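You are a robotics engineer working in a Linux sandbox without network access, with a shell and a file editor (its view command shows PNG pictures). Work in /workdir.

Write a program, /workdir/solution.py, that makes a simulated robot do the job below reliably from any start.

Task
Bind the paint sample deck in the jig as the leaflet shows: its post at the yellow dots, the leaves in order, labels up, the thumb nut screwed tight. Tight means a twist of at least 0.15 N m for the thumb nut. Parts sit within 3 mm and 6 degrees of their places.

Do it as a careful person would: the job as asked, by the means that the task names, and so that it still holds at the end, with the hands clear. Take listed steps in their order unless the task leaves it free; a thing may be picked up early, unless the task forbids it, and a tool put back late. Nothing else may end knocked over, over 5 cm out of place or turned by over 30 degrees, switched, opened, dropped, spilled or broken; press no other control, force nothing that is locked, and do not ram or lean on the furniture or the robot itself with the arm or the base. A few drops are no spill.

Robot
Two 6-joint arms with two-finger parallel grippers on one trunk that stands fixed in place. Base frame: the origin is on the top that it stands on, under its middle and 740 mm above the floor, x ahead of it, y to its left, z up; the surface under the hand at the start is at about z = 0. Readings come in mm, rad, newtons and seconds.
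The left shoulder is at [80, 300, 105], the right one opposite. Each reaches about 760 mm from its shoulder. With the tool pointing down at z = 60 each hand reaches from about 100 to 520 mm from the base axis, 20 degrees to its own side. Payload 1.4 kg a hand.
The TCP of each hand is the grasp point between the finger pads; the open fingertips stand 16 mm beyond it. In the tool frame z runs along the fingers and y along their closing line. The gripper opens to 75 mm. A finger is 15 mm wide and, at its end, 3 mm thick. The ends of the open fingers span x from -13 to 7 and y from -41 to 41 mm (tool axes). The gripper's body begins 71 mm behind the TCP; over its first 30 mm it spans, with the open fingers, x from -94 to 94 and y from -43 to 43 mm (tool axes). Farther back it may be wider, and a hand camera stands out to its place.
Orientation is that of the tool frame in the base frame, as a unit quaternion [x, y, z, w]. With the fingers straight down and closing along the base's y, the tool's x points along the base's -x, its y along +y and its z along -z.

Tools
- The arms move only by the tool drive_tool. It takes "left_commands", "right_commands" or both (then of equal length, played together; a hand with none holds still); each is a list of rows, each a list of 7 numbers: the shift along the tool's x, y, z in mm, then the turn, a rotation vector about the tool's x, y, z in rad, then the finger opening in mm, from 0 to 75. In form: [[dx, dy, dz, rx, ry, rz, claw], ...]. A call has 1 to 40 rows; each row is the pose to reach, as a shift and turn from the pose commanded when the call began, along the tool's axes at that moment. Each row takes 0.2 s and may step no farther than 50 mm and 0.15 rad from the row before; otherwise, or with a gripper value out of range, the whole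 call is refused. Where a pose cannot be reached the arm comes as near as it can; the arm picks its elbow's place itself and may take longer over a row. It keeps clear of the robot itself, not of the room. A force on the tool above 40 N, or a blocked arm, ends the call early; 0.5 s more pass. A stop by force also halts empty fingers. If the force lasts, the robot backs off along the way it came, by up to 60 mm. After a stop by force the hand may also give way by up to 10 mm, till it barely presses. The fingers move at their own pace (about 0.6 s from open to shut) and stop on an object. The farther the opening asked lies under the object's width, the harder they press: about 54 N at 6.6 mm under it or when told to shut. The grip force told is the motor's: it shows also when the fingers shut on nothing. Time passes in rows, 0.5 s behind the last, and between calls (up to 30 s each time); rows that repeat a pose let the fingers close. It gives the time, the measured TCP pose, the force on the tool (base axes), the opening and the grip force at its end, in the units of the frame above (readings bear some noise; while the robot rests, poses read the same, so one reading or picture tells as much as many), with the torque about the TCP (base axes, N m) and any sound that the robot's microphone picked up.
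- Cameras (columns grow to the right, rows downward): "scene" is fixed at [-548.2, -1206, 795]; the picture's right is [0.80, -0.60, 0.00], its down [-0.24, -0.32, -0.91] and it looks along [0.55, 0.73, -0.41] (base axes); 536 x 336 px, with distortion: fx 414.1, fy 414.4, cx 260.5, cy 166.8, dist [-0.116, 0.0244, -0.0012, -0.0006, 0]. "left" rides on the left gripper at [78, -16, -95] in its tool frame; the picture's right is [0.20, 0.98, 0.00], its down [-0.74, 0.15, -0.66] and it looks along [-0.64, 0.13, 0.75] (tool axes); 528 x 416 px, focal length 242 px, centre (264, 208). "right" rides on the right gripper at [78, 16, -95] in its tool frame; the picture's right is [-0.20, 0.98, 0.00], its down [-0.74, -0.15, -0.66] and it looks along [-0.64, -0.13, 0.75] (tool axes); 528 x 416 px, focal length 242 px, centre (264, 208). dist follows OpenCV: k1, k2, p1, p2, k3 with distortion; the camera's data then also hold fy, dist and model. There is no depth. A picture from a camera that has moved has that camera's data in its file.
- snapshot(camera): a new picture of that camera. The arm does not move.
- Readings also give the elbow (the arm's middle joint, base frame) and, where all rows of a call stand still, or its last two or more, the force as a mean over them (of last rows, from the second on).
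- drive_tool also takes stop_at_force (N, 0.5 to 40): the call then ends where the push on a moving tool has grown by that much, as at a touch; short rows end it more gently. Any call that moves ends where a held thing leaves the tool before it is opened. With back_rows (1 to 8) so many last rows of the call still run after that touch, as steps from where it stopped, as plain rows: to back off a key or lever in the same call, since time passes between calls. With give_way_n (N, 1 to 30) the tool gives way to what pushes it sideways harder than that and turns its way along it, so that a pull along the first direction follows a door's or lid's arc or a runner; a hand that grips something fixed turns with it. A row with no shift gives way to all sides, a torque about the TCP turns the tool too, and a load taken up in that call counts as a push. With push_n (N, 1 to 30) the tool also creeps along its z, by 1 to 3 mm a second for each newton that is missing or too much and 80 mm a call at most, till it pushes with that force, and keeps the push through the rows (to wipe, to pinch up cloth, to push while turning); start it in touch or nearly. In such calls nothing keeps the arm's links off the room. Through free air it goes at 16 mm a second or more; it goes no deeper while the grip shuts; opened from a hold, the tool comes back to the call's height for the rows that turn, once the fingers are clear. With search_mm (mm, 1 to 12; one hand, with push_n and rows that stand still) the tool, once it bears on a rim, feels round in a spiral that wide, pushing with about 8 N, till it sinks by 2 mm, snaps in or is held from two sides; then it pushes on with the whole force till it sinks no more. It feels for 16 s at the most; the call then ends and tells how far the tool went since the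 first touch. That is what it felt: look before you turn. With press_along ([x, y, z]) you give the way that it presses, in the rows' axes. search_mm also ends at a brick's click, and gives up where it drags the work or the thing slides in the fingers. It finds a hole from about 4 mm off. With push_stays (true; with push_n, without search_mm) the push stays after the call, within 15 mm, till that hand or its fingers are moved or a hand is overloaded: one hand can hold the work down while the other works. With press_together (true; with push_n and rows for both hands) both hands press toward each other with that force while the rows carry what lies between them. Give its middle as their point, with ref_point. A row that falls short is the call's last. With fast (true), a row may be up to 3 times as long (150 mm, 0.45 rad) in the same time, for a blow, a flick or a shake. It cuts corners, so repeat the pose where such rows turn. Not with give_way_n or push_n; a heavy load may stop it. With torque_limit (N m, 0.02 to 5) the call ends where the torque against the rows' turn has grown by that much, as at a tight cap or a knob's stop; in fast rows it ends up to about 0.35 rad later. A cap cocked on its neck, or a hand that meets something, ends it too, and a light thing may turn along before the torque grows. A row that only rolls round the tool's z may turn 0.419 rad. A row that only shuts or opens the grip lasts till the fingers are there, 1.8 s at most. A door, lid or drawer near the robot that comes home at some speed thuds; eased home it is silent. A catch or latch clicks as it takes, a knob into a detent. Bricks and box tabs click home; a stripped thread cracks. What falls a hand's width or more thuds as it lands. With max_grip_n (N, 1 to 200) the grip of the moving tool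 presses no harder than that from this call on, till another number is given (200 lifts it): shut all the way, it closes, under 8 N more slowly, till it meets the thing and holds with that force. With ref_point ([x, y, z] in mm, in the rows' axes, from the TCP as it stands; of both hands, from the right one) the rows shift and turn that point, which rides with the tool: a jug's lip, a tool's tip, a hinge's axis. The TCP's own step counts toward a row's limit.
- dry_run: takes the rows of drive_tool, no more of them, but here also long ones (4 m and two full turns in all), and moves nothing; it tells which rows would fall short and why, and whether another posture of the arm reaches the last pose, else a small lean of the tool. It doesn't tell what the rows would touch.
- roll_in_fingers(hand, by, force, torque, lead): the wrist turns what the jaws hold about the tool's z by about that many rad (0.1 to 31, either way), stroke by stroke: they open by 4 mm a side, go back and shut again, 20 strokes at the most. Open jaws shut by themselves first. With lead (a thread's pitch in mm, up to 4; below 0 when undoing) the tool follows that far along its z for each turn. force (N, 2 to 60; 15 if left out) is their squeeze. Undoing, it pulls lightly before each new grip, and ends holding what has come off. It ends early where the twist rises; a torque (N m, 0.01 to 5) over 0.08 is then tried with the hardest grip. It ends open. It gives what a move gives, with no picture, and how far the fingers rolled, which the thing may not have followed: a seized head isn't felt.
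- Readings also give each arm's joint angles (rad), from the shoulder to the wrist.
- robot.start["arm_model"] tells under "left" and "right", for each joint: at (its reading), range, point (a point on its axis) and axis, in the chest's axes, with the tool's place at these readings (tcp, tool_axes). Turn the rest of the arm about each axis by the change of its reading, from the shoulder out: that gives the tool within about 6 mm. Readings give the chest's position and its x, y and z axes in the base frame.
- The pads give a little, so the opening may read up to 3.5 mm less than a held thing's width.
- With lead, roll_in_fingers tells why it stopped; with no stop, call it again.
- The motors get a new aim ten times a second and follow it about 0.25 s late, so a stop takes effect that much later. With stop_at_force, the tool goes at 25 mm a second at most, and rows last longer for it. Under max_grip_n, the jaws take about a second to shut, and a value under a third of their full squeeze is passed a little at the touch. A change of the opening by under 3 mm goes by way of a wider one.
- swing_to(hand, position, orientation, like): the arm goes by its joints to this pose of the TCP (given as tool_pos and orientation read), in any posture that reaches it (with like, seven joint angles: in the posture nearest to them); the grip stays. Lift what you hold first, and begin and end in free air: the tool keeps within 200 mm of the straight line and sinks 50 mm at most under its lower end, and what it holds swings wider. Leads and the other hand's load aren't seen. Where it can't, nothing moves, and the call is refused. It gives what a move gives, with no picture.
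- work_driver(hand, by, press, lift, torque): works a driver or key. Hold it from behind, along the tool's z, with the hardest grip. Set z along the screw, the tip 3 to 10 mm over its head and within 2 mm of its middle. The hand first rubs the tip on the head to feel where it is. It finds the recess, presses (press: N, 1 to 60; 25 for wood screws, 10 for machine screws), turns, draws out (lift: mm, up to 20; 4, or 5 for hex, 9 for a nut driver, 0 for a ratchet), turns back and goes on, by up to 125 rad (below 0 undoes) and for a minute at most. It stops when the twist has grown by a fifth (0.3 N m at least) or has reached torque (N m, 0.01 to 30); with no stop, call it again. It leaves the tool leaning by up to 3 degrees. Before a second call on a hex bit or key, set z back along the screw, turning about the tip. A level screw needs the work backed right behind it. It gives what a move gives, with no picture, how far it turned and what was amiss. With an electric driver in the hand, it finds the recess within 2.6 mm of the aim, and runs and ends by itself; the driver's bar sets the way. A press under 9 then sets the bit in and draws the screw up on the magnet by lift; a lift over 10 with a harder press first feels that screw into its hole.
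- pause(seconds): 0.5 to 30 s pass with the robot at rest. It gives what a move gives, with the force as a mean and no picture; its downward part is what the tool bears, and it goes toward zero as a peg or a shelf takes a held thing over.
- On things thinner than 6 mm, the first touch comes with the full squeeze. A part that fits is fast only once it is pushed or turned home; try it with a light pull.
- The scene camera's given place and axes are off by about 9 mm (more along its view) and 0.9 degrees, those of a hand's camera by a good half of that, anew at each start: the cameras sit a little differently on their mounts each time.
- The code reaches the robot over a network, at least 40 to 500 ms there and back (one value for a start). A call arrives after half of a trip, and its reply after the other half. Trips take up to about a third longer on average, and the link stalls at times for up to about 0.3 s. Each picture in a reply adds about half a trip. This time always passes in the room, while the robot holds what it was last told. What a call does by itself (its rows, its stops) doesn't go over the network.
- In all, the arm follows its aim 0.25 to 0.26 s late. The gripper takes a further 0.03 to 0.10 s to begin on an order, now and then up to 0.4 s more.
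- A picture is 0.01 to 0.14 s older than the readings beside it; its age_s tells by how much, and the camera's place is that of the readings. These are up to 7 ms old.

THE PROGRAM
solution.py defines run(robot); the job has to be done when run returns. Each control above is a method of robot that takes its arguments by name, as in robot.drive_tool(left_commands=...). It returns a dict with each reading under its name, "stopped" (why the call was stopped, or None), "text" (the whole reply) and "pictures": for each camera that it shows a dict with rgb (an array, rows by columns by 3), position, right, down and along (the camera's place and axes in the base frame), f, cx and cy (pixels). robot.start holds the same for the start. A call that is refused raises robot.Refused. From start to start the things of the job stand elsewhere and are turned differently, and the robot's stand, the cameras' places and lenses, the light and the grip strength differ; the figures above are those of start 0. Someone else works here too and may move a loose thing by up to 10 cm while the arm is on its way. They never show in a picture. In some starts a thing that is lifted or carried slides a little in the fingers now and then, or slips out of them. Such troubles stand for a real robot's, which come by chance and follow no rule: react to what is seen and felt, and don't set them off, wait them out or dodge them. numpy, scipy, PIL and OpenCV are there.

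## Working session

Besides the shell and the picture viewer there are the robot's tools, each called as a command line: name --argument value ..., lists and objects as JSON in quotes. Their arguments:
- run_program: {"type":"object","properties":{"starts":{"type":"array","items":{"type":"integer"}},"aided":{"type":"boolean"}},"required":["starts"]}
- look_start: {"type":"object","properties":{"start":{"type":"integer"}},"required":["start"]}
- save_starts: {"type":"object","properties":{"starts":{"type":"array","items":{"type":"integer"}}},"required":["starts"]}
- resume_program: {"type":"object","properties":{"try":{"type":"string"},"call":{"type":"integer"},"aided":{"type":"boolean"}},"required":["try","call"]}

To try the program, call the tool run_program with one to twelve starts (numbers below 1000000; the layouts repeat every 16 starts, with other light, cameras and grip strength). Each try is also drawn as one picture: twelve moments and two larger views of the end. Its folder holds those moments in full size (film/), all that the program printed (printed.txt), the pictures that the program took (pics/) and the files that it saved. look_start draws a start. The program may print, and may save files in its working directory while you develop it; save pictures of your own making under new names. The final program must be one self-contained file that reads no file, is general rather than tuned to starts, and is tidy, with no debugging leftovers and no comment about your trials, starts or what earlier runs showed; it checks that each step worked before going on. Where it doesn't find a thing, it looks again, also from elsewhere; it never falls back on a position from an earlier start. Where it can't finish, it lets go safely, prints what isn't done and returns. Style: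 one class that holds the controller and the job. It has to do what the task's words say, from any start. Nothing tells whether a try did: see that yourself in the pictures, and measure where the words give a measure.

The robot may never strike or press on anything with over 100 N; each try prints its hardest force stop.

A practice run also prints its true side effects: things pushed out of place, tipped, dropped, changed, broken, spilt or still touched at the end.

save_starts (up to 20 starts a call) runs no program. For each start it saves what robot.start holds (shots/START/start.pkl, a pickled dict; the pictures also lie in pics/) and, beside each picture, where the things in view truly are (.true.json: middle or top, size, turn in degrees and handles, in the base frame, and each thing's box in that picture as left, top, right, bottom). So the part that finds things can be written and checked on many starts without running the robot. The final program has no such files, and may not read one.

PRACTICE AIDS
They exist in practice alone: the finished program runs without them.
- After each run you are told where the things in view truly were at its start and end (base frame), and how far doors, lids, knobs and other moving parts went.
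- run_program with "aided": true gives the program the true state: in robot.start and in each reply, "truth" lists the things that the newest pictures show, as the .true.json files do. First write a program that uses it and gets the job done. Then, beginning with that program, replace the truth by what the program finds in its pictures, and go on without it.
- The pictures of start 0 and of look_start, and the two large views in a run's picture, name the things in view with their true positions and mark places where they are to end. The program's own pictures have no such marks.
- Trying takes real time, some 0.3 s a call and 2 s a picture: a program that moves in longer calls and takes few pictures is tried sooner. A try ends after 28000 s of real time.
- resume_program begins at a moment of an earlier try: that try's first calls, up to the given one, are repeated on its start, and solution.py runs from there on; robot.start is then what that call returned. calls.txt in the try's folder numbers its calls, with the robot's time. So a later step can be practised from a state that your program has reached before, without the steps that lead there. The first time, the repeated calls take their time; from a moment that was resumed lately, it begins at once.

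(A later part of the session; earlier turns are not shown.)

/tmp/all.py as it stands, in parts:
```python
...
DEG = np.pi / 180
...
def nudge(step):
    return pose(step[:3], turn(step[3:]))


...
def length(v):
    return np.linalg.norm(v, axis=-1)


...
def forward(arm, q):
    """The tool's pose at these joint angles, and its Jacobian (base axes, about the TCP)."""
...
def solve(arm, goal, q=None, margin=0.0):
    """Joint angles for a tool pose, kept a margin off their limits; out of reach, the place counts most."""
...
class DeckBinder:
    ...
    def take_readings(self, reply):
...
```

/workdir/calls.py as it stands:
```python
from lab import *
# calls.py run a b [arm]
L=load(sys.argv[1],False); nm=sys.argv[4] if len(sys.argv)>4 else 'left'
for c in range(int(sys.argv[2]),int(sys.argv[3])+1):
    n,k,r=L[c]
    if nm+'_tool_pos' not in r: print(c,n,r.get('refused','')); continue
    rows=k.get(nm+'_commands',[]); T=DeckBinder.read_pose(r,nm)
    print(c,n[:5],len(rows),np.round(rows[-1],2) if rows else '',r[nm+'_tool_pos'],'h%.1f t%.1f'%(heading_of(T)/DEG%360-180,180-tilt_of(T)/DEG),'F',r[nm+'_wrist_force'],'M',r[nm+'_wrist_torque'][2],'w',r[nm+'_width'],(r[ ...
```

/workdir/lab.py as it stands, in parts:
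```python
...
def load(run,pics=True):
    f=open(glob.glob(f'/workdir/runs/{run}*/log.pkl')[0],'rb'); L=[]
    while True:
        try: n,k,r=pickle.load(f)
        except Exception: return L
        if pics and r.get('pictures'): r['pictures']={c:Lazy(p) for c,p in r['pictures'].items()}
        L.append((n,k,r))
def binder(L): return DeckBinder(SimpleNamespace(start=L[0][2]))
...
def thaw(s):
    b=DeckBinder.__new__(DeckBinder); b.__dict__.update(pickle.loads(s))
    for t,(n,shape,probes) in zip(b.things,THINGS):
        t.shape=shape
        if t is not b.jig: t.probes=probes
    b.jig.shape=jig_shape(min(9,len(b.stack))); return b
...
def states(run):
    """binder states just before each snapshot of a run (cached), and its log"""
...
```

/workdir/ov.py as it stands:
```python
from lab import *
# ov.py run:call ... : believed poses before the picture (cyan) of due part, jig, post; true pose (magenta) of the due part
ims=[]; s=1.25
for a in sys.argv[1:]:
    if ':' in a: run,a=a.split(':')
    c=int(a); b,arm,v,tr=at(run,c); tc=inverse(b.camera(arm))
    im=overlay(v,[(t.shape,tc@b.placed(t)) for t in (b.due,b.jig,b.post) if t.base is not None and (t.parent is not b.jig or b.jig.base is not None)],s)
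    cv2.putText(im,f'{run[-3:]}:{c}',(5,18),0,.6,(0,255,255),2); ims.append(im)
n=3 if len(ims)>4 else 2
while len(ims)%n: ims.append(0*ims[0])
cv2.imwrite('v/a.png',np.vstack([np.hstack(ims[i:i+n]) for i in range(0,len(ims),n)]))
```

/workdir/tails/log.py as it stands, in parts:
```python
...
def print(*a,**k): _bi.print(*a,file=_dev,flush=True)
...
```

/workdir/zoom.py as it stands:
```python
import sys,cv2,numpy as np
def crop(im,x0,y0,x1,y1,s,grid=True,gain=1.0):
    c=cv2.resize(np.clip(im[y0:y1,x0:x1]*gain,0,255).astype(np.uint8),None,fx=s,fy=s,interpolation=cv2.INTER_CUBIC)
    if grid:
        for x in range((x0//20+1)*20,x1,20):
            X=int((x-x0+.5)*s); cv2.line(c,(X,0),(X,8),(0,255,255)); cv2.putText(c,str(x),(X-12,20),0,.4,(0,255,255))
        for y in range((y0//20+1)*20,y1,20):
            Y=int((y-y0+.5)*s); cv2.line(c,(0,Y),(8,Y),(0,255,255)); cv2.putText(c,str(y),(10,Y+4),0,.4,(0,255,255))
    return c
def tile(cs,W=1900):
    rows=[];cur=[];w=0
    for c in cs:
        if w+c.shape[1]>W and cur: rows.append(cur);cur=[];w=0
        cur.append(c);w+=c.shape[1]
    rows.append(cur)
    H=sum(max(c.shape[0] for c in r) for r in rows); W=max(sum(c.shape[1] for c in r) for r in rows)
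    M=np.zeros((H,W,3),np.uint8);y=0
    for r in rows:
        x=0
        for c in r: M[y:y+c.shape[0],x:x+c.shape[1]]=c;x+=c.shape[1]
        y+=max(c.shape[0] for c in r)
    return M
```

View /workdir/runs/023_start335/film.png

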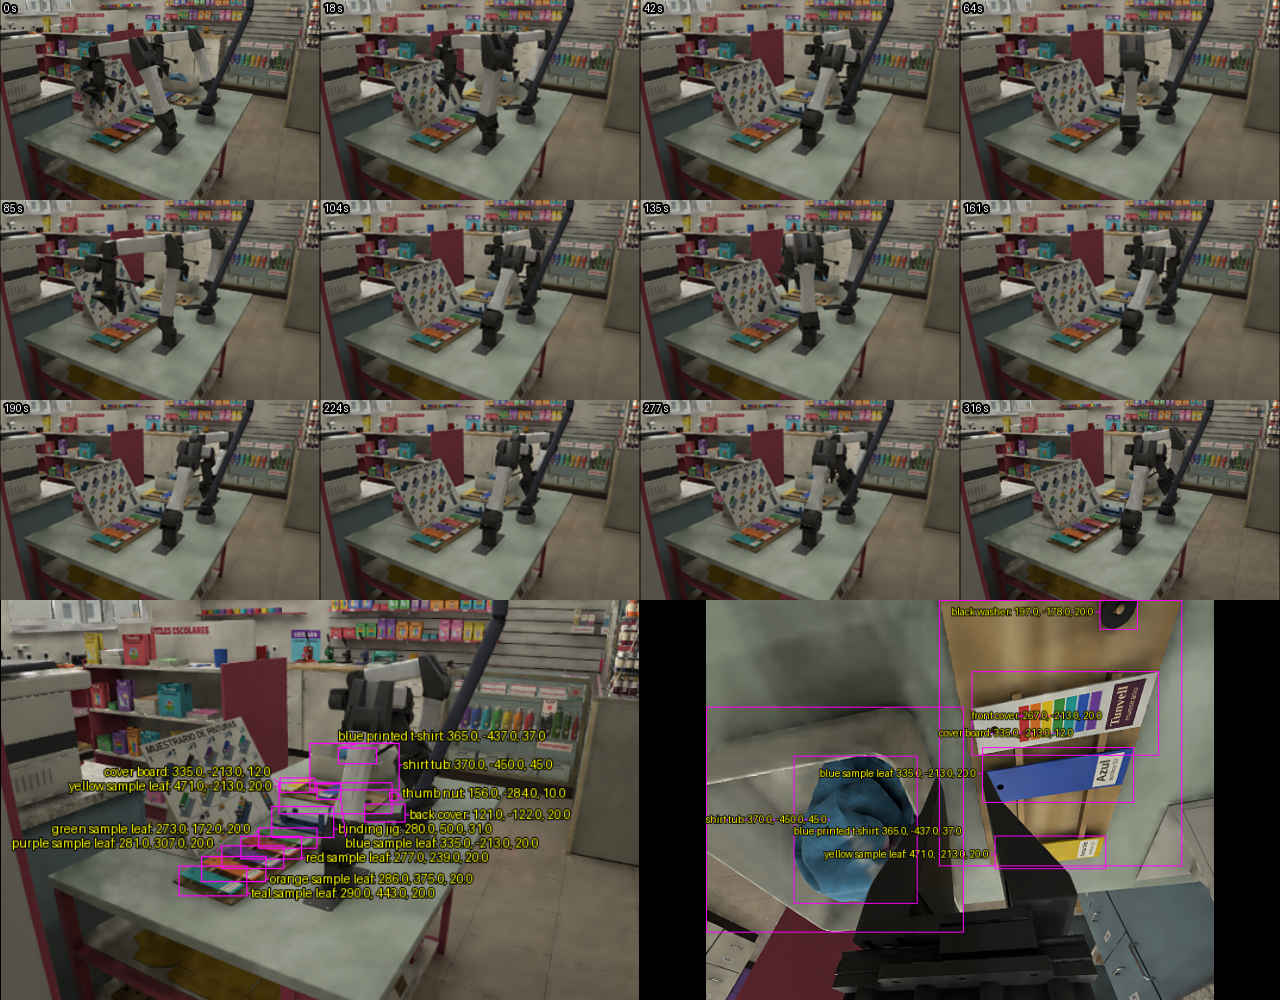

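```bash
cd /workdir && cat > moved.py <<'E'
from lab import *
# moved.py run...: when things other than the due one moved (aided runs)
for run in sys.argv[1:]:
    L=load(run,False); last={}; print('==',run)
    for c,(n,k,r) in enumerate(L):
        tr=r.get('truth') or []
        for t in (tr['things'] if isinstance(tr,dict) else tr):
            nm=t['name']
            if any(s in nm for s in ('tub','board','leaflet','jig')):
                if nm in last and length(np.subtract(t['centre'],last[nm][1]))>2.5: print(nm,last[nm],'->',c,t['centre'])
                last[nm]=(c,t['centre'])
E
timeout 100 python3 moved.py 023_start329 023_start331 023_start324; sed -n '/^thumb/,$p' runs/023_start329/dev.txt | head -42 | cut -c1-170;  sed -n '/^thumb/,$p' runs/023_start324/dev.txt | head -14 | cut -c1-170; timeout 20 python3 -c "
from lab import *
b=binder(load('023_start335')); print(b.arms[1].point, b.arms[1].low/DEG,b.arms[1].high/DEG)"
```

```text
== 023_start329
shirt tub (306, [420.0, -450.0, 45.0]) -> 307 [428.0, -457.0, 45.0]
shirt tub (311, [428.0, -457.0, 45.0]) -> 312 [439.0, -466.0, 45.0]
shirt tub (314, [439.0, -466.0, 45.0]) -> 315 [440.0, -471.0, 45.0]
shirt tub (315, [440.0, -471.0, 45.0]) -> 316 [448.0, -475.0, 45.0]
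shirt tub (316, [448.0, -475.0, 45.0]) -> 320 [455.0, -478.0, 45.0]
== 023_start331
shirt tub (12, [420.0, -450.0, 45.0]) -> 13 [420.0, -467.0, 45.0]
leaf board (278, [317.0, 303.0, 9.0]) -> 279 [319.0, 311.0, 9.0]
== 023_start324
thumb nut call 286 t 486 cpu 26
Trouble: the thumb nut isn't to be seen.
   at 299
  plan right -87 30 [ 261.49 -311.29   14.95] 35 [  0.   0. -11.] 19.0
  width 0.0 [  3.38  33.07 -31.77 -10.35   0.32  -2.42]
Trouble: the thumb nut didn't come between the fingers.
   at 316
  plan right -96 15 [ 265.68 -313.51   10.24] 36 [  0.   0. -11.] 19.0
    332 lifted - - - [-129.1 -352.8  -22.3] [31.1 20. ] [253.0, -307.0, 36.0] -159.0
  grip [ 4.1 -6.1 -0.4  1.   1.3  0.9] 23.5 in hand [ 4.  -6.   0.   0.8  1.2  0.9] None
    335 aside 40/75/76 257/83/95 33/78/100 [ 6.8 -3.7 16.8] [ 2.3 -8. ] [394.0, 47.0, 87.0] 20.0
Trouble: the thumb nut has shifted in the fingers.
   at 335
  stage [258.26 -43.51  16.65] -127.57924437583567
  plan right 34 15 [254.97 -43.69  15.39] 1 [  0.   0. -11.] 19.0
    353 lifted 43/90/26 275/87/97 - [-131.4  -97.5  -29.8] [-0.5  0.8] [256.0, -48.0, 34.0] -16.0
  grip [ 3.4 -1.2 -1.5  0.5  0.6  0.1] 24.9 in hand [-0.3 -0.1 -0.5  0.  -0.5  0.2] 0.91
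    355 aside 43/81/73 267/81/92 30/76/100 [-1.2 -1.1 17.8] [-0.2  1. ] [386.0, 48.0, 90.0] 46.0
    357 over 43/97/66 266/83/94 - [ 0.3 -0.2 -2.2] [-0.1  1.3] [387.0, 49.0, 69.0] 46.0
    366 aim 43/97/62 267/81/95 - [-0.7 -1.3 -0.2] [-1.3 -1.2] [386.0, 48.0, 71.0] 46.0
        miss [1.7 1.2]
    375 aim 43/95/65 270/80/92 - [-1.1 -2.   1.3] [-2.  -2.8] [386.0, 48.0, 73.0] 46.0
        miss [1.2 0.5]
    384 aim 43/97/68 276/81/59 - [-1.1 -2.4  4.7] [-1.4 -1.1] [386.0, 48.0, 76.0] 46.0
        miss [ 1.1 -0.1]
    386 sunk 43/95/70 264/81/80 - [-0.7 -1.3 -1.3] [-0.7 -0.5] [386.0, 49.0, 70.0] 46.0
  FELT [-0.08 -1.11  0.92]
    388 up 43/95/65 264/81/77 - [-0.1 -1.4  0.7] [-0.8 -0.5] [387.0, 49.0, 72.0] 45.0
    397 aim 43/93/63 261/82/85 - [ 0.9 -0.2 -0.1] [-0.9 -0.7] [388.0, 50.0, 71.0] 46.0
        miss [ 0.5 -1.6]
    406 aim 43/95/68 259/82/93 - [ 0.3 -0.5 -0.6] [-0.8 -0.9] [387.0, 50.0, 70.0] 45.0
        miss [-0.  -1.9]
    415 aim 43/93/62 268/80/88 - [-0.4 -0.7  0.5] [-0.8 -1.2] [387.0, 50.0, 71.0] 45.0
        miss [-0.8 -2.2]
    417 sunk 43/90/66 267/82/94 - [-0.3 -1.2 -1.6] [-0.8 -0.6] [387.0, 49.0, 69.0] 45.0
  MISS [-0.11 -1.51  1.24]
    419 up 43/90/64 270/84/84 - [-0.1 -1.7  2.5] [-1.3 -1. ] [387.0, 49.0, 73.0] 45.0
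    428 aim 42/90/65 263/81/75 - [ 0.4 -0.4  2.7] [-0.8 -0.2] [387.0, 50.0, 73.0] 45.0
        miss [-0.7 -3. ]
    437 aim 42/92/63 263/76/66 - [1.5 0.4 4. ] [-0.7  0.1] [389.0, 51.0, 75.0] 45.0
        miss [ 0.3 -2.2]
    446 aim 42/90/68 264/78/63 - [1.1 0.3 4. ] [-0.6  0.4] [388.0, 51.0, 75.0] 45.0
thumb nut call 320 t 441 cpu 27
  dry right hand would fall short: row 1, 2 (row 1: the arm would meet the robot's body; short by 19.0 mm 
  plan right 16 15 [ 247.94 -247.73   17.21] 13 [  0.   0. -11.] 19.0
  width 0.8 [-22.89  -1.1  -67.76  -2.96  -7.9   -2.48]
Trouble: the thumb nut didn't come between the fingers.
   at 345
Trouble: the thumb nut isn't to be seen.
   at 364
  plan right 38 15 [ 245.76 -247.43   22.89] 2 [  0.   0. -11.] 19.0
    375 lifted 44/97/40 164/92/94 - [-141.2 -298.5  -18.7] [0.  0.1] [247.0, -248.0, 44.0] -180.0
  grip [ 0.7  0.7 -0.2 -0.3  0.7  0.1] 25.1 in hand [-0.4 -0.4  0.6  0.3  0.2  0. ] 0.98
    377 aside 45/93/73 265/89/95 30/80/100 [ 1.3 -2.4 18.3] [-0.3  0.2] [388.0, 48.0, 90.0] -124.0
    379 over 45/95/71 267/86/98 - [-1.1 -1.2  2.6] [-0.8  0.9] [386.0, 50.0, 74.0] -124.0
    386 aim 45/91/73 270/89/98 - [-2.3 -2.4  3.8] [-1.   0.9] [385.0, 49.0, 75.0] -123.0
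[[  60.  -300.1   64. ]
 [  80.  -299.9  104.9]
 [ 190.8 -298.9  344.6]
 [ 441.9 -296.7  367.9]
 [ 480.7 -296.4  293.6]
 [ 440.9 -296.5  258.7]] [-148.  -88.   25.  -88.    2. -118.] [173. 118. 175.  88. 178. 118.]
```

```bash
cd /workdir && timeout 60 python3 calls.py 023_start329 299 322 right | cut -c1-200; timeout 60 python3 calls.py 023_start331 5 18 right | cut -c1-200;  timeout 60 python3 calls.py 023_start324 321 346 right | cut -c1-200; head -24 runs/023_start331/dev.txt | cut -c1-170; timeout 100 python3 ov.py 023_start329:302 304 023_start331:12 023_start324:326 328
```

```text
299 snapshot 
300 drive 0  [248.1, -298.3, 128.0] h-0.8 t1.5 F [1.7, 1.1, 0.6] M -0.02 w 75.0 
301 snapshot 
302 drive 5 [-78.88 112.34 -36.64  -0.01  -0.07  -0.18  75.  ] [325.5, -189.4, 168.1] h9.3 t4.8 F [-4.5, -3.7, -4.3] M 0.04 w 75.0 
303 snapshot 
304 dry_run 
305 drive 17 [  93.31 -107.42   92.22   -0.03    0.1     1.69   45.  ] [260.9, -303.4, 73.0] h-86.6 t7.3 F [-2.5, 0.6, 5.1] M 0.04 w 44.9 
306 snapshot 
307 drive 5 [-6.72 -1.76 34.41 -0.01 -0.   -0.   45.  ] [276.0, -300.8, 60.6] h-84.7 t11.6 F [-3.5, 3.7, 21.6] M -0.17 w 44.8 
308 snapshot 
309 drive 2 [ 0.54 -1.36 -3.2  -0.01  0.01 -0.01 45.  ] [276.4, -300.9, 60.7] h-84.4 t12.3 F [-1.4, 2.7, 18.9] M -0.2 w 44.9 
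310 drive 2 [-0.49 -0.4   0.84  0.   -0.01 -0.   45.  ] [276.5, -300.5, 60.5] h-84.1 t12.4 F [-2.3, 0.2, 18.7] M -0.08 w 44.9 
311 drive 2 [ 0.65 -0.6   1.1   0.   -0.   -0.   45.  ] [276.7, -300.3, 60.2] h-84.0 t12.4 F [-5.7, 1.5, 18.6] M -0.07 w 44.9 
312 drive 11 [-2.41 -2.32 19.68  0.01  0.01  0.01 45.  ] [290.9, -305.2, 54.1] h-83.6 t14.8 F [-7.9, 4.4, 28.3] M -0.33 w 44.9 
313 drive 2 [ 2.2  -2.13 -6.25 -0.01 -0.01 -0.02 45.  ] [291.1, -305.3, 54.0] h-83.3 t15.2 F [-2.1, 0.1, 23.5] M -0.21 w 45.2 
314 drive 2 [ 0.48 -1.34  0.89  0.   -0.   -0.   45.  ] [291.4, -305.3, 53.8] h-83.3 t15.3 F [-3.9, 1.3, 23.0] M -0.2 w 45.2 
315 drive 3 [0. 0. 0. 0. 0. 0. 0.] [307.3, -307.0, 57.3] h-82.2 t18.7 F [-1.4, 2.1, 22.6] M 0.07 w 0.0 
316 drive 3 [ 0.  0.  0.  0.  0.  0. 45.] [297.3, -309.7, 50.5] h-83.1 t15.9 F [-1.3, 1.2, 19.5] M -0.04 w 45.6 
317 drive 20 [ 103.26  -52.61 -123.73    0.11   -0.03   -1.66   75.  ] [185.6, -221.4, 146.8] h8.8 t1.5 F [-1.6, -2.3, -1.9] M -0.02 w 74.8 
318 snapshot 
319 dry_run 
320 drive 20 [ -58.66 -102.68   91.82   -0.34    0.3     1.83   45.  ] [261.5, -311.1, 58.8] h-97.2 t22.7 F [-0.1, 1.1, 2.7] M 0.01 w 44.7 
321 snapshot 
322 drive 4 [-10.25  -6.58  28.59   0.02  -0.02  -0.1   45.  ] [253.9, -310.4, 27.9] h-91.9 t21.9 F [0.8, -0.4, 2.0] M -0.05 w 44.7 
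5 dry_run 
6 drive 7 [ -78.03 -141.19   89.73   -0.14   -0.2     0.37   25.  ] [434.3, -314.4, 96.5] h-12.6 t19.1 F [-0.5, 1.0, 1.6] M -0.03 w 24.7 
7 snapshot 
8 drive 5 [ 5.91 -5.09 33.39 -0.02  0.02 -0.01 25.  ] [439.1, -311.4, 65.9] h-11.8 t19.5 F [0.5, 1.0, 2.9] M -0.04 w 24.4 
9 snapshot 
10 drive 2 [-2.55 -0.72 -3.02  0.01 -0.01  0.   25.  ] [439.1, -311.6, 65.9] h-11.8 t19.5 F [-0.1, 0.9, 2.7] M -0.02 w 24.4 
11 drive 2 [-0.69 -0.01 -0.25 -0.01 -0.    0.   25.  ] [439.2, -311.5, 66.1] h-11.8 t19.6 F [-1.5, 1.2, 2.5] M -0.05 w 24.4 
12 drive 2 [-0.33 -0.63 -0.03  0.01 -0.   -0.   25.  ] [439.3, -311.6, 66.0] h-11.8 t19.6 F [-5.6, 1.8, 0.8] M -0.04 w 24.4 
13 drive 7 [ 9.43 -7.82 26.21  0.01  0.01 -0.   25.  ] [440.4, -312.8, 41.5] h-11.7 t19.8 F [1.1, 1.8, 3.4] M -0.05 w 24.4 
14 drive 2 [-1.78  2.83 -3.33 -0.   -0.01 -0.   25.  ] [440.8, -313.1, 40.7] h-11.6 t19.7 F [1.7, 0.3, 1.8] M -0.03 w 24.4 
15 drive 2 [-0.37  0.84 -0.84  0.   -0.   -0.   25.  ] [440.8, -313.1, 40.6] h-11.6 t19.7 F [-0.1, 0.8, 0.4] M -0.02 w 24.4 
16 drive 3 [0. 0. 0. 0. 0. 0. 0.] [440.6, -315.5, 40.1] h-11.7 t19.4 F [2.4, 0.3, 2.1] M -0.04 w 4.9 
17 drive 4 [-12.91   7.9  -36.51  -0.    -0.02  -0.     0.  ] [440.7, -315.4, 69.1] h-11.6 t19.1 F [-1.4, 0.5, -3.1] M -0.03 w 4.9 
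18 snapshot 
321 drive 12 [ 121.72 -216.1   -84.54    0.16    0.06    0.63   75.  ] [459.9, -198.1, 147.5] h11.7 t10.9 F [-6.8, -0.3, -3.1] M -0.06 w 74.9 
322 snapshot 
323 drive 14 [275.24  72.3  -46.73  -0.16   0.16  -1.56  75.  ] [174.4, -188.0, 148.8] h101.5 t4.1 F [1.3, 1.2, 2.0] M -0.04 w 74.9 
324 snapshot 
325 dry_run 
326 drive 16 [ 73.61 -59.27  75.33   0.38  -0.42   1.4   45.  ] [243.4, -246.3, 101.8] h18.8 t29.5 F [1.3, 1.3, 3.1] M 0.01 w 45.2 
327 swing 0  [243.3, -246.3, 101.8] h18.9 t29.4 F [-0.2, -0.1, 0.5] M 0.01 w 45.2 
328 snapshot 
329 drive 8 [34.49 -2.06 57.49  0.05  0.14  0.03 45.  ] [243.4, -245.5, 101.2] h19.2 t29.1 F [-1.0, -0.3, 0.6] M -0.01 w 45.2 
330 swing 0  [243.4, -245.5, 100.9] h19.0 t29.0 F [0.1, -1.0, -0.1] M -0.05 w 45.2 
331 snapshot 
332 drive 3 [36.54 -2.27 47.58  0.01  0.17  0.04 45.  ] [243.2, -245.5, 99.7] h19.2 t28.8 F [-0.5, -1.8, 1.0] M 0.03 w 45.2 
333 swing 0  [243.3, -245.6, 99.8] h19.1 t28.8 F [-0.6, 0.3, 0.2] M 0.02 w 45.2 
334 drive 3 [35.14 -2.27 46.8   0.01  0.16  0.04 45.  ] [243.0, -245.7, 98.9] h19.1 t28.7 F [1.4, -0.5, 3.1] M -0.01 w 45.2 
335 swing 0  [243.0, -245.8, 99.0] h19.1 t28.7 F [-0.5, 0.5, -0.5] M 0.0 w 45.2 
336 drive 3 [34.36 -2.26 46.44  0.01  0.16  0.04 45.  ] [243.1, -245.9, 98.9] h19.0 t28.7 F [0.3, -0.1, 0.4] M -0.01 w 45.2 
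337 swing 0  [243.1, -245.9, 98.9] h19.0 t28.7 F [0.6, 0.0, 0.6] M -0.01 w 45.2 
338 drive 19 [38.76 -2.91 67.65  0.05  0.17  0.05 45.  ] [243.0, -245.4, 97.1] h19.1 t28.1 F [0.0, -1.1, 0.3] M 0.02 w 45.2 
339 swing 0  [243.0, -245.5, 97.1] h19.1 t28.1 F [-0.4, -0.7, -0.3] M 0.02 w 45.2 
340 drive 3 [44.82 -2.59 56.38  0.    0.18  0.03 45.  ] [243.0, -245.5, 97.1] h19.1 t28.1 F [-0.6, -0.6, 1.1] M 0.0 w 45.2 
341 swing 0  [243.0, -245.5, 97.1] h19.1 t28.1 F [-0.8, -0.9, -1.2] M 0.05 w 45.2 
342 drive 3 [44.79 -2.49 56.4   0.    0.18  0.03 45.  ] [243.0, -245.5, 97.0] h19.1 t28.1 F [-0.4, -0.1, 0.6] M 0.04 w 45.2 
343 swing 0  [243.0, -245.5, 97.1] h19.1 t28.1 F [-0.9, -0.5, -0.4] M 0.02 w 45.2 
344 drive 3 [0. 0. 0. 0. 0. 0. 0.] [243.1, -245.9, 97.1] h18.9 t28.2 F [-0.2, -0.3, 0.7] M 0.0 w 0.8 
345 drive 3 [ 0.  0.  0.  0.  0.  0. 45.] [243.0, -245.7, 97.1] h19.0 t28.2 F [0.0, 0.0, 0.1] M 0.01 w 44.8 
346 drive 8 [ 10.92  47.99 -63.71   0.02   0.51   0.15  75.  ] [188.9, -217.2, 148.7] h12.1 t3.6 F [-3.2, -0.5, -3.0] M 0.01 w 74.9 
back cover call 0 t 0 cpu 0
  plan right -13 20 [ 436.51 -256.24   20.16] 11 [57.  0. 20.] 19.0
    18 lifted 171/92/61 - - [ 126.  -312.1    8.4] [  7.1  10.4 -71. ] [440.0, -257.0, 65.0] -177.0
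  grip [-0.9  2.  -0.8 -0.3 -0.3 -0.1] 4.9 in hand [-1.2 -0.3 -0.1  0.2 -0.2 -0.1] 0.92
    20 aside 171/90/95 253/76/99 - [ 5.6 34.4 50. ] [ 1.4 -1.6 -0.2] [367.0, 74.0, 96.0] -106.0
    22 over 171/79/96 180/77/100 - [ 0.1  1.1 39.8] [-0.3 -0.5  0.3] [353.0, 43.0, 87.0] -106.0
    24 low 169/76/90 187/83/94 - [ 1.8 -1.5  7.2] [-0.6 -0.1 -0.3] [355.0, 41.0, 55.0] -106.0
    33 aim 170/71/97 193/86/95 - [ 1.  -0.3  4.3] [-0.5  0.2 -0.3] [354.0, 42.0, 52.0] -106.0
        miss [ 1.1 -0.9]
    42 aim 168/78/94 197/84/96 - [ 0.2 -0.2  4.8] [-0.4  0.4  0.3] [353.0, 42.0, 53.0] -105.0
        miss [ 0.3 -0.9]
    51 aim 168/91/94 199/84/92 - [ 0.2 -0.3  3.7] [-0.4  0.3  0.4] [353.0, 42.0, 52.0] -105.0
        miss [ 0.4 -0.8]
    54 sunk 164/91/95 214/84/96 - [ 0.6 -0.4 -2. ] [-0.1 -0.1 -0.3] [354.0, 42.0, 46.0] -106.0
    57 done 196/73/74 264/89/81 - [-0.   0.2  1.3] [ 3.1  0.1 -0.1] [354.0, 42.0, 46.0] -106.0
purple leaf call 57 t 66 cpu 7
  plan left 2 10 [319.24 304.49  21.49] 1 [18.  0. -5.] 19.0
    67 lifted 119/90/87 - - [-112.9  260.    16.4] [ 0.  -0.1 18.5] [316.0, 304.0, 48.0] -88.0
  grip [ 1.6  0.1  0.7  0.1  0.2 -0.1] 45.2 in hand [ 1.4  0.   0.7 -0.2  0.3  0.1] 0.91
  REGAINED [  3.   1. -20.   0. -34.  -1.]
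    70 aside 136/94/94 130/77/88 92/91/100 [-5.5 61.1 31.1] [  0.8 -33.7  -1.9] [374.0, 101.0, 67.0] -107.0
Trouble: the purple leaf has shifted in the fingers.
   at 70
  stage [256.49 -53.25  20.61] -164.9034533303508Traceback (most recent call last):
  File "/workdir/ov.py", line 6, in <module>
    c=int(a); b,arm,v,tr=at(run,c); tc=inverse(b.camera(arm))
                         ~~^^^^^^^
  File "/workdir/lab.py", line 113, in at
    S,L=states(run); b=thaw(S[c]); arm=b.arms[L[c][1]['camera']=='right']; return b,arm,b.picture(arm,L[c][2]),truth_of(L[:c+1])
                            ~^^^
KeyError: 302
```

```bash
cd /workdir && ls -la /tmp/st_023*; timeout 60 python3 - <<'E'
import sys,re; sys.path.insert(0,'/workdir')
from lab import *
L=load('023_start329',False)
for c in list(range(353,372))+list(range(398,410)):
    n,k,r=L[c]
    if n=='drive_tool': print(c,len(k['right_commands']),np.round(k['right_commands'][-1][:6],2),r['right_tool_pos'],(np.array(r['right_joint angles'])/DEG).round(1),r['right_wrist_force'],re.findall(r'[^\n]*reach[^\n]*',r['text']))
L=load('023_start324',False); print([(c,L[c][1]['camera']) for c in range(346,366) if L[c][0]=='snapshot'])
L=load('023_start329',False); print([(c,L[c][1]['camera']) for c in list(range(0,12))+list(range(286,304)) if L[c][0]=='snapshot'])
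E
```

```text
-rw-r--r-- 1 agent agent  5750185 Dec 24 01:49 /tmp/st_023_start320.pkl
-rw-r--r-- 1 agent agent 29131340 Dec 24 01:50 /tmp/st_023_start324.pkl
-rw-r--r-- 1 agent agent 19001123 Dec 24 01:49 /tmp/st_023_start327.pkl
-rw-r--r-- 1 agent agent 31480151 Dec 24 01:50 /tmp/st_023_start329.pkl
-rw-r--r-- 1 agent agent 29332585 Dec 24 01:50 /tmp/st_023_start331.pkl
-rw-r--r-- 1 agent agent  8904791 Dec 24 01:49 /tmp/st_023_start335.pkl
354 13 [-168.18    6.05   -2.43   -0.3     0.02   -1.04] [385.4, 46.4, 103.2] [ 45.8  49.5   0.   37.8  82.9  76.2 -47.9] [-6.2, -5.9, -3.8] []
356 1 [ 2.04 -0.84  7.89  0.01 -0.02 -0.  ] [387.1, 47.7, 84.1] [ 45.8  49.    0.   43.1  78.4  76.1 -48.3] [6.2, 6.4, 2.3] []
358 2 [ 3.53  3.73  3.75 -0.01  0.02  0.01] [386.7, 47.4, 83.3] [ 45.8  48.2   0.   44.7  77.3  76.1 -48.3] [-4.9, -3.6, -3.3] []
359 2 [ 0.5   1.43 -0.61  0.   -0.   -0.  ] [386.1, 47.5, 83.4] [ 45.9  47.7   0.   45.7  76.7  76.1 -48.3] [-0.8, -1.0, -2.4] []
360 2 [-1.15  0.08 -0.9   0.01 -0.   -0.  ] [385.0, 48.4, 83.7] [ 46.   47.3   0.   46.4  76.2  76.1 -48.2] [7.0, 6.0, -0.3] []
361 2 [-0.5   0.33 -0.82  0.01 -0.    0.  ] [385.3, 47.5, 84.5] [ 45.9  46.2   0.   48.1  75.   76.2 -48.2] [7.8, 6.6, 1.4] []
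362 2 [-0.41  0.22 -0.2   0.   -0.01 -0.01] [384.9, 47.6, 84.5] [ 46.   46.    0.   48.5  74.7  76.2 -48.2] [2.1, 1.4, -0.7] []
363 2 [-0.7  -0.45 -0.58  0.01 -0.   -0.  ] [384.1, 47.9, 85.0] [ 46.1  45.7   0.   48.9  74.4  76.2 -48.2] [8.8, 7.8, 1.3] []
364 2 [-0.68  0.18 -0.35  0.   -0.   -0.  ] [384.6, 47.4, 85.1] [ 46.   45.6   0.   49.1  74.3  76.2 -48.2] [3.1, 4.6, 0.3] []
365 2 [-0.07 -0.52 -0.53  0.   -0.   -0.  ] [384.9, 47.1, 85.7] [ 45.9  45.    0.   50.   73.6  76.2 -48.3] [0.4, -0.2, -3.0] []
367 2 [ 0.92 -0.4  -0.08  0.01  0.    0.01] [385.0, 47.2, 85.8] [ 45.9  44.9   0.   50.2  73.4  76.3 -47.8] [5.8, 4.3, 0.0] []
368 2 [-0.42 -0.16 -0.05 -0.   -0.   -0.01] [384.6, 47.2, 85.9] [ 46.   44.3   0.   51.2  72.7  76.2 -47.8] [-3.4, -2.5, -2.6] []
369 2 [ 0.3  -0.07 -0.18  0.01  0.    0.01] [385.1, 46.7, 85.8] [ 45.9  44.3   0.   51.2  72.7  76.3 -47.8] [-2.8, -1.8, -2.9] []
370 2 [-0.27 -0.41 -0.09 -0.   -0.   -0.01] [385.3, 46.6, 86.2] [ 45.9  44.    0.   51.7  72.2  76.3 -47.8] [8.8, 8.2, 2.6] []
371 2 [ 0.13  0.18 -0.03  0.   -0.    0.  ] [384.8, 46.9, 86.1] [ 45.9  43.8   0.   52.1  71.9  76.3 -47.8] [5.5, 5.5, 0.9] []
398 2 [-0.1   0.83  1.07 -0.    0.   -0.  ] [386.0, 49.6, 84.2] [ 46.   45.8   0.   48.9  73.8  76.2 -48. ] [-2.3, -1.6, -2.4] []
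399 2 [ 0.99  1.09 -0.11 -0.01  0.   -0.01] [386.6, 49.0, 84.3] [ 46.   45.6   0.   49.3  73.6  76.1 -48.6] [5.0, 4.4, 0.3] []
400 2 [-0.28 -1.32  0.14  0.01 -0.    0.02] [386.1, 49.4, 83.8] [ 46.   45.7   0.   49.3  73.5  76.1 -48.2] [-4.3, -3.7, -4.8] []
401 2 [-0.03  0.67  0.21 -0.    0.    0.  ] [385.5, 49.7, 84.3] [ 46.1  45.6   0.   49.2  73.6  76.1 -48. ] [1.4, 1.7, -0.3] []
402 2 [-0.13  0.26  0.02  0.   -0.   -0.  ] [385.6, 49.4, 84.0] [ 46.1  45.6   0.   49.3  73.5  76.1 -48. ] [0.7, 0.0, -2.7] []
403 2 [ 0.35  0.12  0.05 -0.    0.    0.  ] [385.6, 49.3, 83.9] [ 46.   45.3   0.   49.9  73.1  76.1 -48. ] [3.6, 3.3, -0.5] []
404 2 [ 0.23  0.06 -0.    0.   -0.    0.  ] [385.6, 49.4, 84.0] [ 46.1  45.3   0.   49.9  73.1  76.1 -48. ] [1.1, 0.9, -2.0] []
405 2 [ 0.32  0.27  0.18 -0.    0.    0.  ] [385.4, 49.4, 84.4] [ 46.1  45.3   0.   49.8  73.2  76.1 -47.9] [4.1, 3.4, 0.0] []
407 2 [-0.43 -0.   -0.33  0.   -0.   -0.  ] [385.6, 49.1, 84.2] [ 46.   45.3   0.   49.9  73.1  76.  -48. ] [4.0, 5.5, 0.3] []
408 2 [ 0.1  -0.27 -0.21  0.   -0.   -0.  ] [385.8, 49.0, 84.1] [ 46.   45.2   0.   50.1  73.   76.  -48. ] [5.8, 5.0, -0.1] []
409 2 [ 0.15 -0.13 -0.17  0.   -0.   -0.  ] [385.9, 48.8, 83.8] [ 45.9  45.1   0.   50.3  72.8  76.  -48. ] [2.6, 2.8, -0.1] []
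[(347, 'right'), (349, 'right'), (351, 'right'), (353, 'right'), (355, 'right'), (358, 'left'), (360, 'left'), (362, 'left'), (364, 'left')]
[(2, 'left'), (4, 'right'), (7, 'right'), (9, 'right'), (286, 'right'), (288, 'right'), (290, 'right'), (292, 'right'), (295, 'left'), (297, 'left'), (299, 'left'), (301, 'left'), (303, 'right')]
```

```bash
cd /workdir && cat > t26.py <<'E'
from lab import *
# t26.py run a b arm: commanded lag per joint after each call (replay)
run,a,bb,nm=sys.argv[1],int(sys.argv[2]),int(sys.argv[3]),sys.argv[4]
S,L=states(run); c0=max(c for c in S if c<=a); b=thaw(S[c0]); arm=b.arms[nm=='right']; print('band',arm.band/DEG)
cmd=arm.q+arm.lag
for c in range(c0+1,bb+1):
    n,k,r=L[c]
    if n=='drive_tool' and nm+'_commands' in k:
        row=k[nm+'_commands'][-1]; new=solve(arm,forward(arm,cmd)[0]@nudge(row[:6]),cmd,-8*DEG); q0=arm.q; b.take_readings(r)
        if length(new-arm.q)>0.3: new=solve(arm,forward(arm,cmd)[0]@nudge(row[:6]),arm.q,-8*DEG)
        print(c,len(k[nm+'_commands']),'q',(arm.q/DEG).round(1),'moved',((arm.q-q0)/DEG).round(2),'lag',((new-arm.q)/DEG).round(2)); cmd=new
E
timeout 60 python3 t26.py 023_start329 353 376 right; timeout 200 python3 t22.py 023_start324:347:thumb 023_start324:349:thumb 023_start329:7:thumb 023_start329:286:thumb 023_start329:288:thumb 023_start329:303:thumb | cut -c1-150
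```

```text
band [[-0.18 -0.6  -0.37 -1.05 -0.07 -0.14]
 [ 0.26  1.05  1.44  0.5   0.97  0.38]]
354 13 q [ 45.8  49.3  38.3  82.5  76.2 -48. ] moved [ -5.98  40.94 -74.83  38.41 -16.68 -66.6 ] lag [-0.23  0.6  -0.86  0.47 -0.26 -0.39]
356 1 q [ 45.8  49.   43.2  78.4  76.1 -48.3] moved [-0.06 -0.26  4.93 -4.14 -0.13 -0.36] lag [-0.28 -1.91  1.22 -0.65 -0.42 -0.16]
358 2 q [ 45.8  48.1  45.   77.1  76.1 -48.4] moved [ 0.   -0.91  1.85 -1.28 -0.02 -0.04] lag [-0.06 -0.91  0.2   0.95  0.02  0.08]
359 2 q [ 45.9  47.7  45.6  76.7  76.2 -48.3] moved [ 0.1  -0.35  0.61 -0.4   0.13  0.11] lag [-0.09 -1.52  1.19  0.47 -0.08  0.  ]
360 2 q [ 46.   47.1  46.7  75.9  76.1 -48.2] moved [ 0.13 -0.63  1.08 -0.81 -0.11  0.02] lag [-0.13 -1.32  0.62  0.76  0.07  0.07]
361 2 q [ 45.9  46.2  48.1  74.9  76.2 -48.3] moved [-0.07 -0.88  1.39 -0.97  0.1  -0.02] lag [ 0.05 -1.06  0.12  0.99  0.26  0.58]
362 2 q [ 46.   46.   48.6  74.6  76.2 -48.1] moved [ 0.04 -0.28  0.5  -0.37  0.    0.13] lag [-0.   -1.49  0.81  0.45  0.02  0.12]
363 2 q [ 46.1  45.5  49.4  74.1  76.2 -48.2] moved [ 0.1  -0.48  0.74 -0.5   0.   -0.04] lag [-0.08 -1.34  0.5   0.45  0.06  0.18]
364 2 q [ 46.   45.5  49.3  74.1  76.2 -48.2] moved [-0.09  0.01 -0.04  0.05 -0.02 -0.09] lag [ 0.09 -1.74  1.11 -0.11  0.11  0.24]
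365 2 q [ 45.9  45.   50.1  73.5  76.1 -48.3] moved [-0.06 -0.5   0.77 -0.6  -0.01 -0.01] lag [ 0.1  -1.31  0.37  0.41  0.13  0.18]
367 2 q [ 45.9  44.9  50.3  73.3  76.2 -47.8] moved [-0.01 -0.11  0.19 -0.25  0.04  0.49] lag [ 0.06 -1.49  0.74  0.19  0.37  0.37]
368 2 q [ 46.   44.4  51.1  72.7  76.2 -48. ] moved [ 0.04 -0.47  0.81 -0.56 -0.03 -0.18] lag [-0.   -1.24  0.28  0.44  0.18  0.03]
369 2 q [ 45.9  44.4  51.1  72.7  76.2 -47.7] moved [-0.09  0.01  0.01 -0.04  0.01  0.23] lag [ 0.11 -1.57  0.83 -0.02  0.43  0.4 ]
370 2 q [ 45.9  44.1  51.6  72.3  76.3 -47.8] moved [ 0.02 -0.31  0.47 -0.37  0.1  -0.13] lag [ 0.03 -1.36  0.51  0.2   0.09  0.01]
371 2 q [ 45.9  43.9  52.   72.   76.3 -47.8] moved [ 0.07 -0.23  0.43 -0.34  0.01  0.08] lag [-0.04 -1.37  0.51  0.22  0.09  0.05]
372 2 q [ 45.9  43.9  52.1  71.9  76.3 -47.8] moved [-0.02 -0.01  0.06 -0.05 -0.   -0.02] lag [ 0.03 -1.58  0.83 -0.06  0.11  0.16]
373 2 q [ 46.   43.3  53.   71.2  76.2 -47.8] moved [ 0.05 -0.57  0.91 -0.7  -0.12  0.02] lag [-0.02 -1.08  0.04  0.52  0.23  0.15]
374 2 q [ 46.1  42.6  54.   70.5  76.3 -47.7] moved [ 0.08 -0.66  0.99 -0.69  0.13  0.11] lag [-0.06 -0.8  -0.23  0.66  0.34  0.37]
376 2 q [ 46.   43.9  52.1  71.9  76.3 -47.7] moved [-0.01  1.29 -1.85  1.37  0.02 -0.03] lag [ 0.02 -0.21  0.11  0.3   0.06 -0.15]
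023_start324:347:thumb
   [ 251. -237.   10.] 124 24 69 0.58 0.31 1.0 0.086 [array([0.5 , 0.55], dtype=float32), array([-0.2 ,  0.45], dtype=float32)]
False False
023_start324:349:thumb
   [ 238. -238.   13.] 2 4 65 0.86 0.44 1.0 0.246 [array([0.55, 0.55], dtype=float32), array([-0.11,  0.45], dtype=float32)]
   [ 238. -238.   13.] 164 2 61 0.84 0.44 1.0 0.233 [array([0.55, 0.55], dtype=float32), array([-0.11,  0.45], dtype=float32)]
True [ 239. -238.   14.]
023_start329:7:thumb
False False
023_start329:286:thumb
False False
023_start329:288:thumb
False False
023_start329:303:thumb
   [ 255. -304.    2.] -158 4 47 0.51 0.48 0.64 0.081 [array([0.05, 0.39], dtype=float32), array([0.25, 0.25], dtype=float32)]
   [ 255. -303.    5.] -158 3 46 0.52 0.47 0.63 0.083 [array([0.04, 0.38], dtype=float32), array([0.25, 0.25], dtype=float32)]
   [ 255. -307.    6.] -145 36 48 0.94 0.53 0.66 0.275 [array([0.26, 0.4 ], dtype=float32), array([0.09, 0.26], dtype=float32)]
True [ 256. -311.   13.]
```

View /workdir/v/a.png

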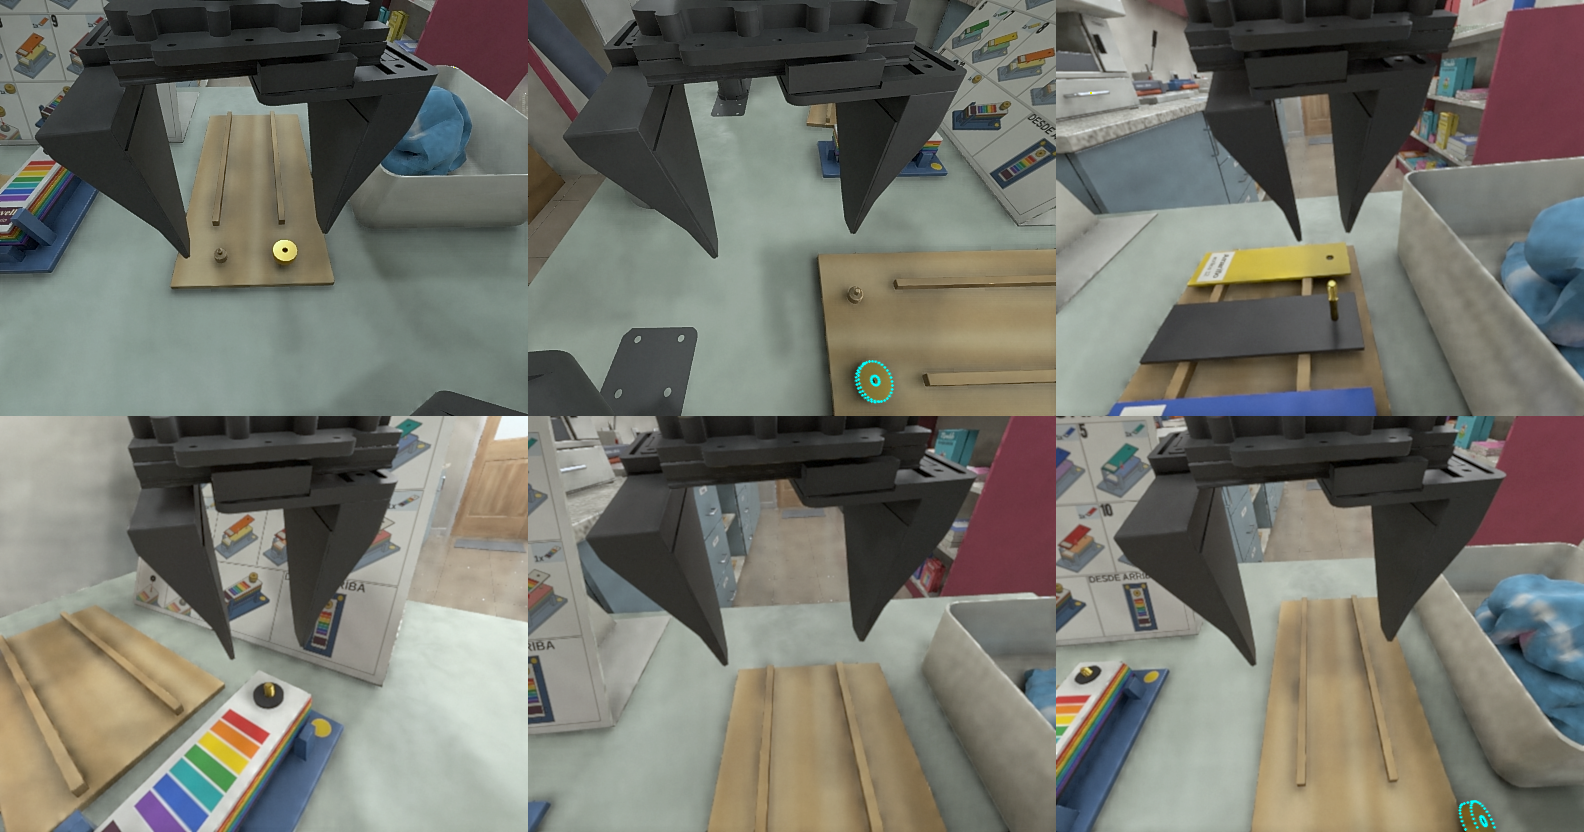

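```bash
cd /workdir && cat > t27.py <<'E'
from lab import *
import os
rows=[]
for f in sorted(glob.glob('/tmp/st_02[23]*.pkl')):
    S=pickle.load(open(f,'rb')); last={}
    for c in sorted(S):
        d=pickle.loads(S[c])
        for i,a in enumerate(d['arms']):
            if i in last and np.abs(last[i]-a.q).max()>0.002 and np.abs(a.lag).max()<3*DEG and np.abs(a.lag).max()>1e-6:
                T,J=forward(a,a.q); rows.append((f[8:-4],i,c,a.q.copy(),a.lag/DEG,a.side.copy(),J[2]/300,T[:3,3],a.band/DEG,(a.q-last[i])/DEG))
            last[i]=a.q.copy()
    del S
pickle.dump(rows,open('/tmp/lags.pkl','wb'))
import matplotlib; matplotlib.use('Agg'); import matplotlib.pyplot as P
E
timeout 300 python3 t27.py 2>&1 | tail -1; cat > t28.py <<'E'
from lab import *
rows=pickle.load(open('/tmp/lags.pkl','rb')); print(len(rows))
lag=np.array([r[4] for r in rows]); side=np.array([r[5] for r in rows]); g=np.array([r[6] for r in rows]); key=np.array([r[0][-3:]+'LR'[r[1]] for r in rows]); band=np.array([r[8] for r in rows]); mv=np.array([r[9] for r in rows])
for j in range(6):
    print('joint',j)
    for lo,hi in ((0,.75),(.75,1.05),(1.05,1.35),(1.35,3)):
        m=(abs(g[:,1])>=lo)&(abs(g[:,1])<hi)&(abs(mv[:,j])>.3)
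        print('  reach',lo,hi,*['%s n%d %.2f sd%.2f band %.2f |'%(s,(m&(side[:,j]==s)).sum(),np.median(lag[m&(side[:,j]==s),j]),lag[m&(side[:,j]==s),j].std(),np.median(band[m&(side[:,j]==s),int(s>0),j])) for s in(-1,1) if (m&(side[:,j]==s)).any()])
for k in sorted(set(key)):
    m=(key==k)&(abs(mv[:,1])>.3)&(abs(side[:,1])==1)
    if m.sum()>15:
        A=np.c_[np.ones(m.sum()),abs(g[m,1]),side[m,1],side[m,1]*abs(g[m,1])]; x=np.linalg.lstsq(A,lag[m,1],rcond=None)[0]; print(k,m.sum(),x,(lag[m,1]-A@x).std().round(2))
E
timeout 100 python3 t28.py
```

```text
ModuleNotFoundError: No module named 'matplotlib'
1596
joint 0
  reach 0 0.75 -1 n216 -0.28 sd0.23 band -0.21 | 1 n111 0.33 sd0.20 band 0.21 |
  reach 0.75 1.05 -1 n64 -0.20 sd0.16 band -0.21 | 1 n133 0.28 sd0.17 band 0.21 |
  reach 1.05 1.35 -1 n70 -0.18 sd0.18 band -0.21 | 1 n108 0.26 sd0.15 band 0.21 |
  reach 1.35 3 -1 n34 -0.26 sd0.22 band -0.21 | 1 n71 0.28 sd0.41 band 0.21 |
joint 1
  reach 0 0.75 -1 n212 -0.41 sd0.39 band -0.68 | 1 n116 0.33 sd0.24 band 0.46 |
  reach 0.75 1.05 -1 n99 -0.57 sd0.46 band -0.68 | 1 n152 0.53 sd0.28 band 0.51 |
  reach 1.05 1.35 -1 n96 -0.82 sd0.62 band -0.65 | 1 n239 0.57 sd0.44 band 0.46 |
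  reach 1.35 3 -1 n97 -0.80 sd0.83 band -0.68 | 1 n187 0.79 sd0.66 band 0.61 |
joint 2
  reach 0 0.75 -1 n118 -0.63 sd0.29 band -0.54 | 1 n224 0.40 sd0.29 band 0.54 |
  reach 0.75 1.05 -1 n143 -0.59 sd0.55 band -0.54 | 1 n113 0.38 sd0.32 band 0.54 |
  reach 1.05 1.35 -1 n212 -0.53 sd0.51 band -0.48 | 1 n77 0.34 sd0.55 band 0.45 |
  reach 1.35 3 -1 n167 -0.52 sd0.90 band -0.54 | 1 n120 -0.03 sd0.79 band 0.54 |
joint 3
  reach 0 0.75 -1 n139 -0.23 sd0.35 band -0.35 | 1 n155 0.38 sd0.22 band 0.35 |
  reach 0.75 1.05 -1 n147 -0.20 sd0.40 band -0.31 | 1 n97 0.36 sd0.28 band 0.35 |
  reach 1.05 1.35 -1 n90 -0.11 sd0.40 band -0.23 | 1 n174 0.37 sd0.38 band 0.35 |
  reach 1.35 3 -1 n106 -0.10 sd0.67 band -0.26 | 1 n150 0.19 sd0.59 band 0.35 |
joint 4
  reach 0 0.75 -1 n183 -0.26 sd0.24 band -0.25 | 1 n91 -0.06 sd0.44 band 0.39 |
  reach 0.75 1.05 -1 n41 -0.31 sd0.21 band -0.27 | 1 n107 0.26 sd0.17 band 0.39 |
  reach 1.05 1.35 -1 n73 -0.21 sd0.18 band -0.32 | 1 n94 0.29 sd0.20 band 0.39 |
  reach 1.35 3 -1 n60 -0.21 sd0.46 band -0.35 | 1 n61 0.31 sd0.46 band 0.39 |
joint 5
  reach 0 0.75 -1 n211 -0.36 sd0.27 band -0.30 | 1 n95 0.34 sd0.24 band 0.32 |
  reach 0.75 1.05 -1 n50 -0.23 sd0.27 band -0.22 | 1 n140 0.30 sd0.23 band 0.27 |
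  reach 1.05 1.35 -1 n93 -0.28 sd0.25 band -0.28 | 1 n114 0.28 sd0.24 band 0.23 |
  reach 1.35 3 -1 n59 -0.27 sd0.28 band -0.29 | 1 n69 0.22 sd0.36 band 0.24 |
208L 73 [-0.02 -0.2  -0.06  0.56] 0.39
208R 102 [ 0.1  -0.1   0.27  0.35] 0.64
212L 158 [ 0.23 -0.33  0.04  0.6 ] 0.28
212R 206 [-0.12  0.13  0.07  0.48] 0.32
215L 45 [ 0.36 -0.47 -0.06  0.68] 0.38
215R 46 [-0.27  0.43  0.29  0.08] 0.41
217L 24 [-0.42  0.31 -0.34  0.79] 0.31
217R 23 [ 0.58 -0.56  0.71 -0.03] 0.55
219R 32 [-0.55  0.68  0.94 -0.48] 0.8
320R 16 [-0.46  0.47  0.39  0.08] 0.51
324L 54 [ 0.19 -0.16 -0.06  0.62] 0.43
324R 58 [-0.01  0.53 -0.01  0.36] 0.65
327L 37 [ 0.24 -0.04  0.14  0.63] 0.62
327R 38 [ 0.11 -0.06 -0.19  0.79] 0.47
329L 55 [ 0.03 -0.09  0.03  0.51] 0.37
329R 70 [ 0.37 -0.37  0.09  0.42] 0.51
331L 51 [ 0.68 -0.74  0.04  0.51] 0.37
331R 63 [-0.19  0.07  0.24  0.22] 0.52
335L 16 [-0.15  0.16  0.19  0.21] 0.38
335R 22 [-0.11  0.23  0.14  0.17] 0.25
```

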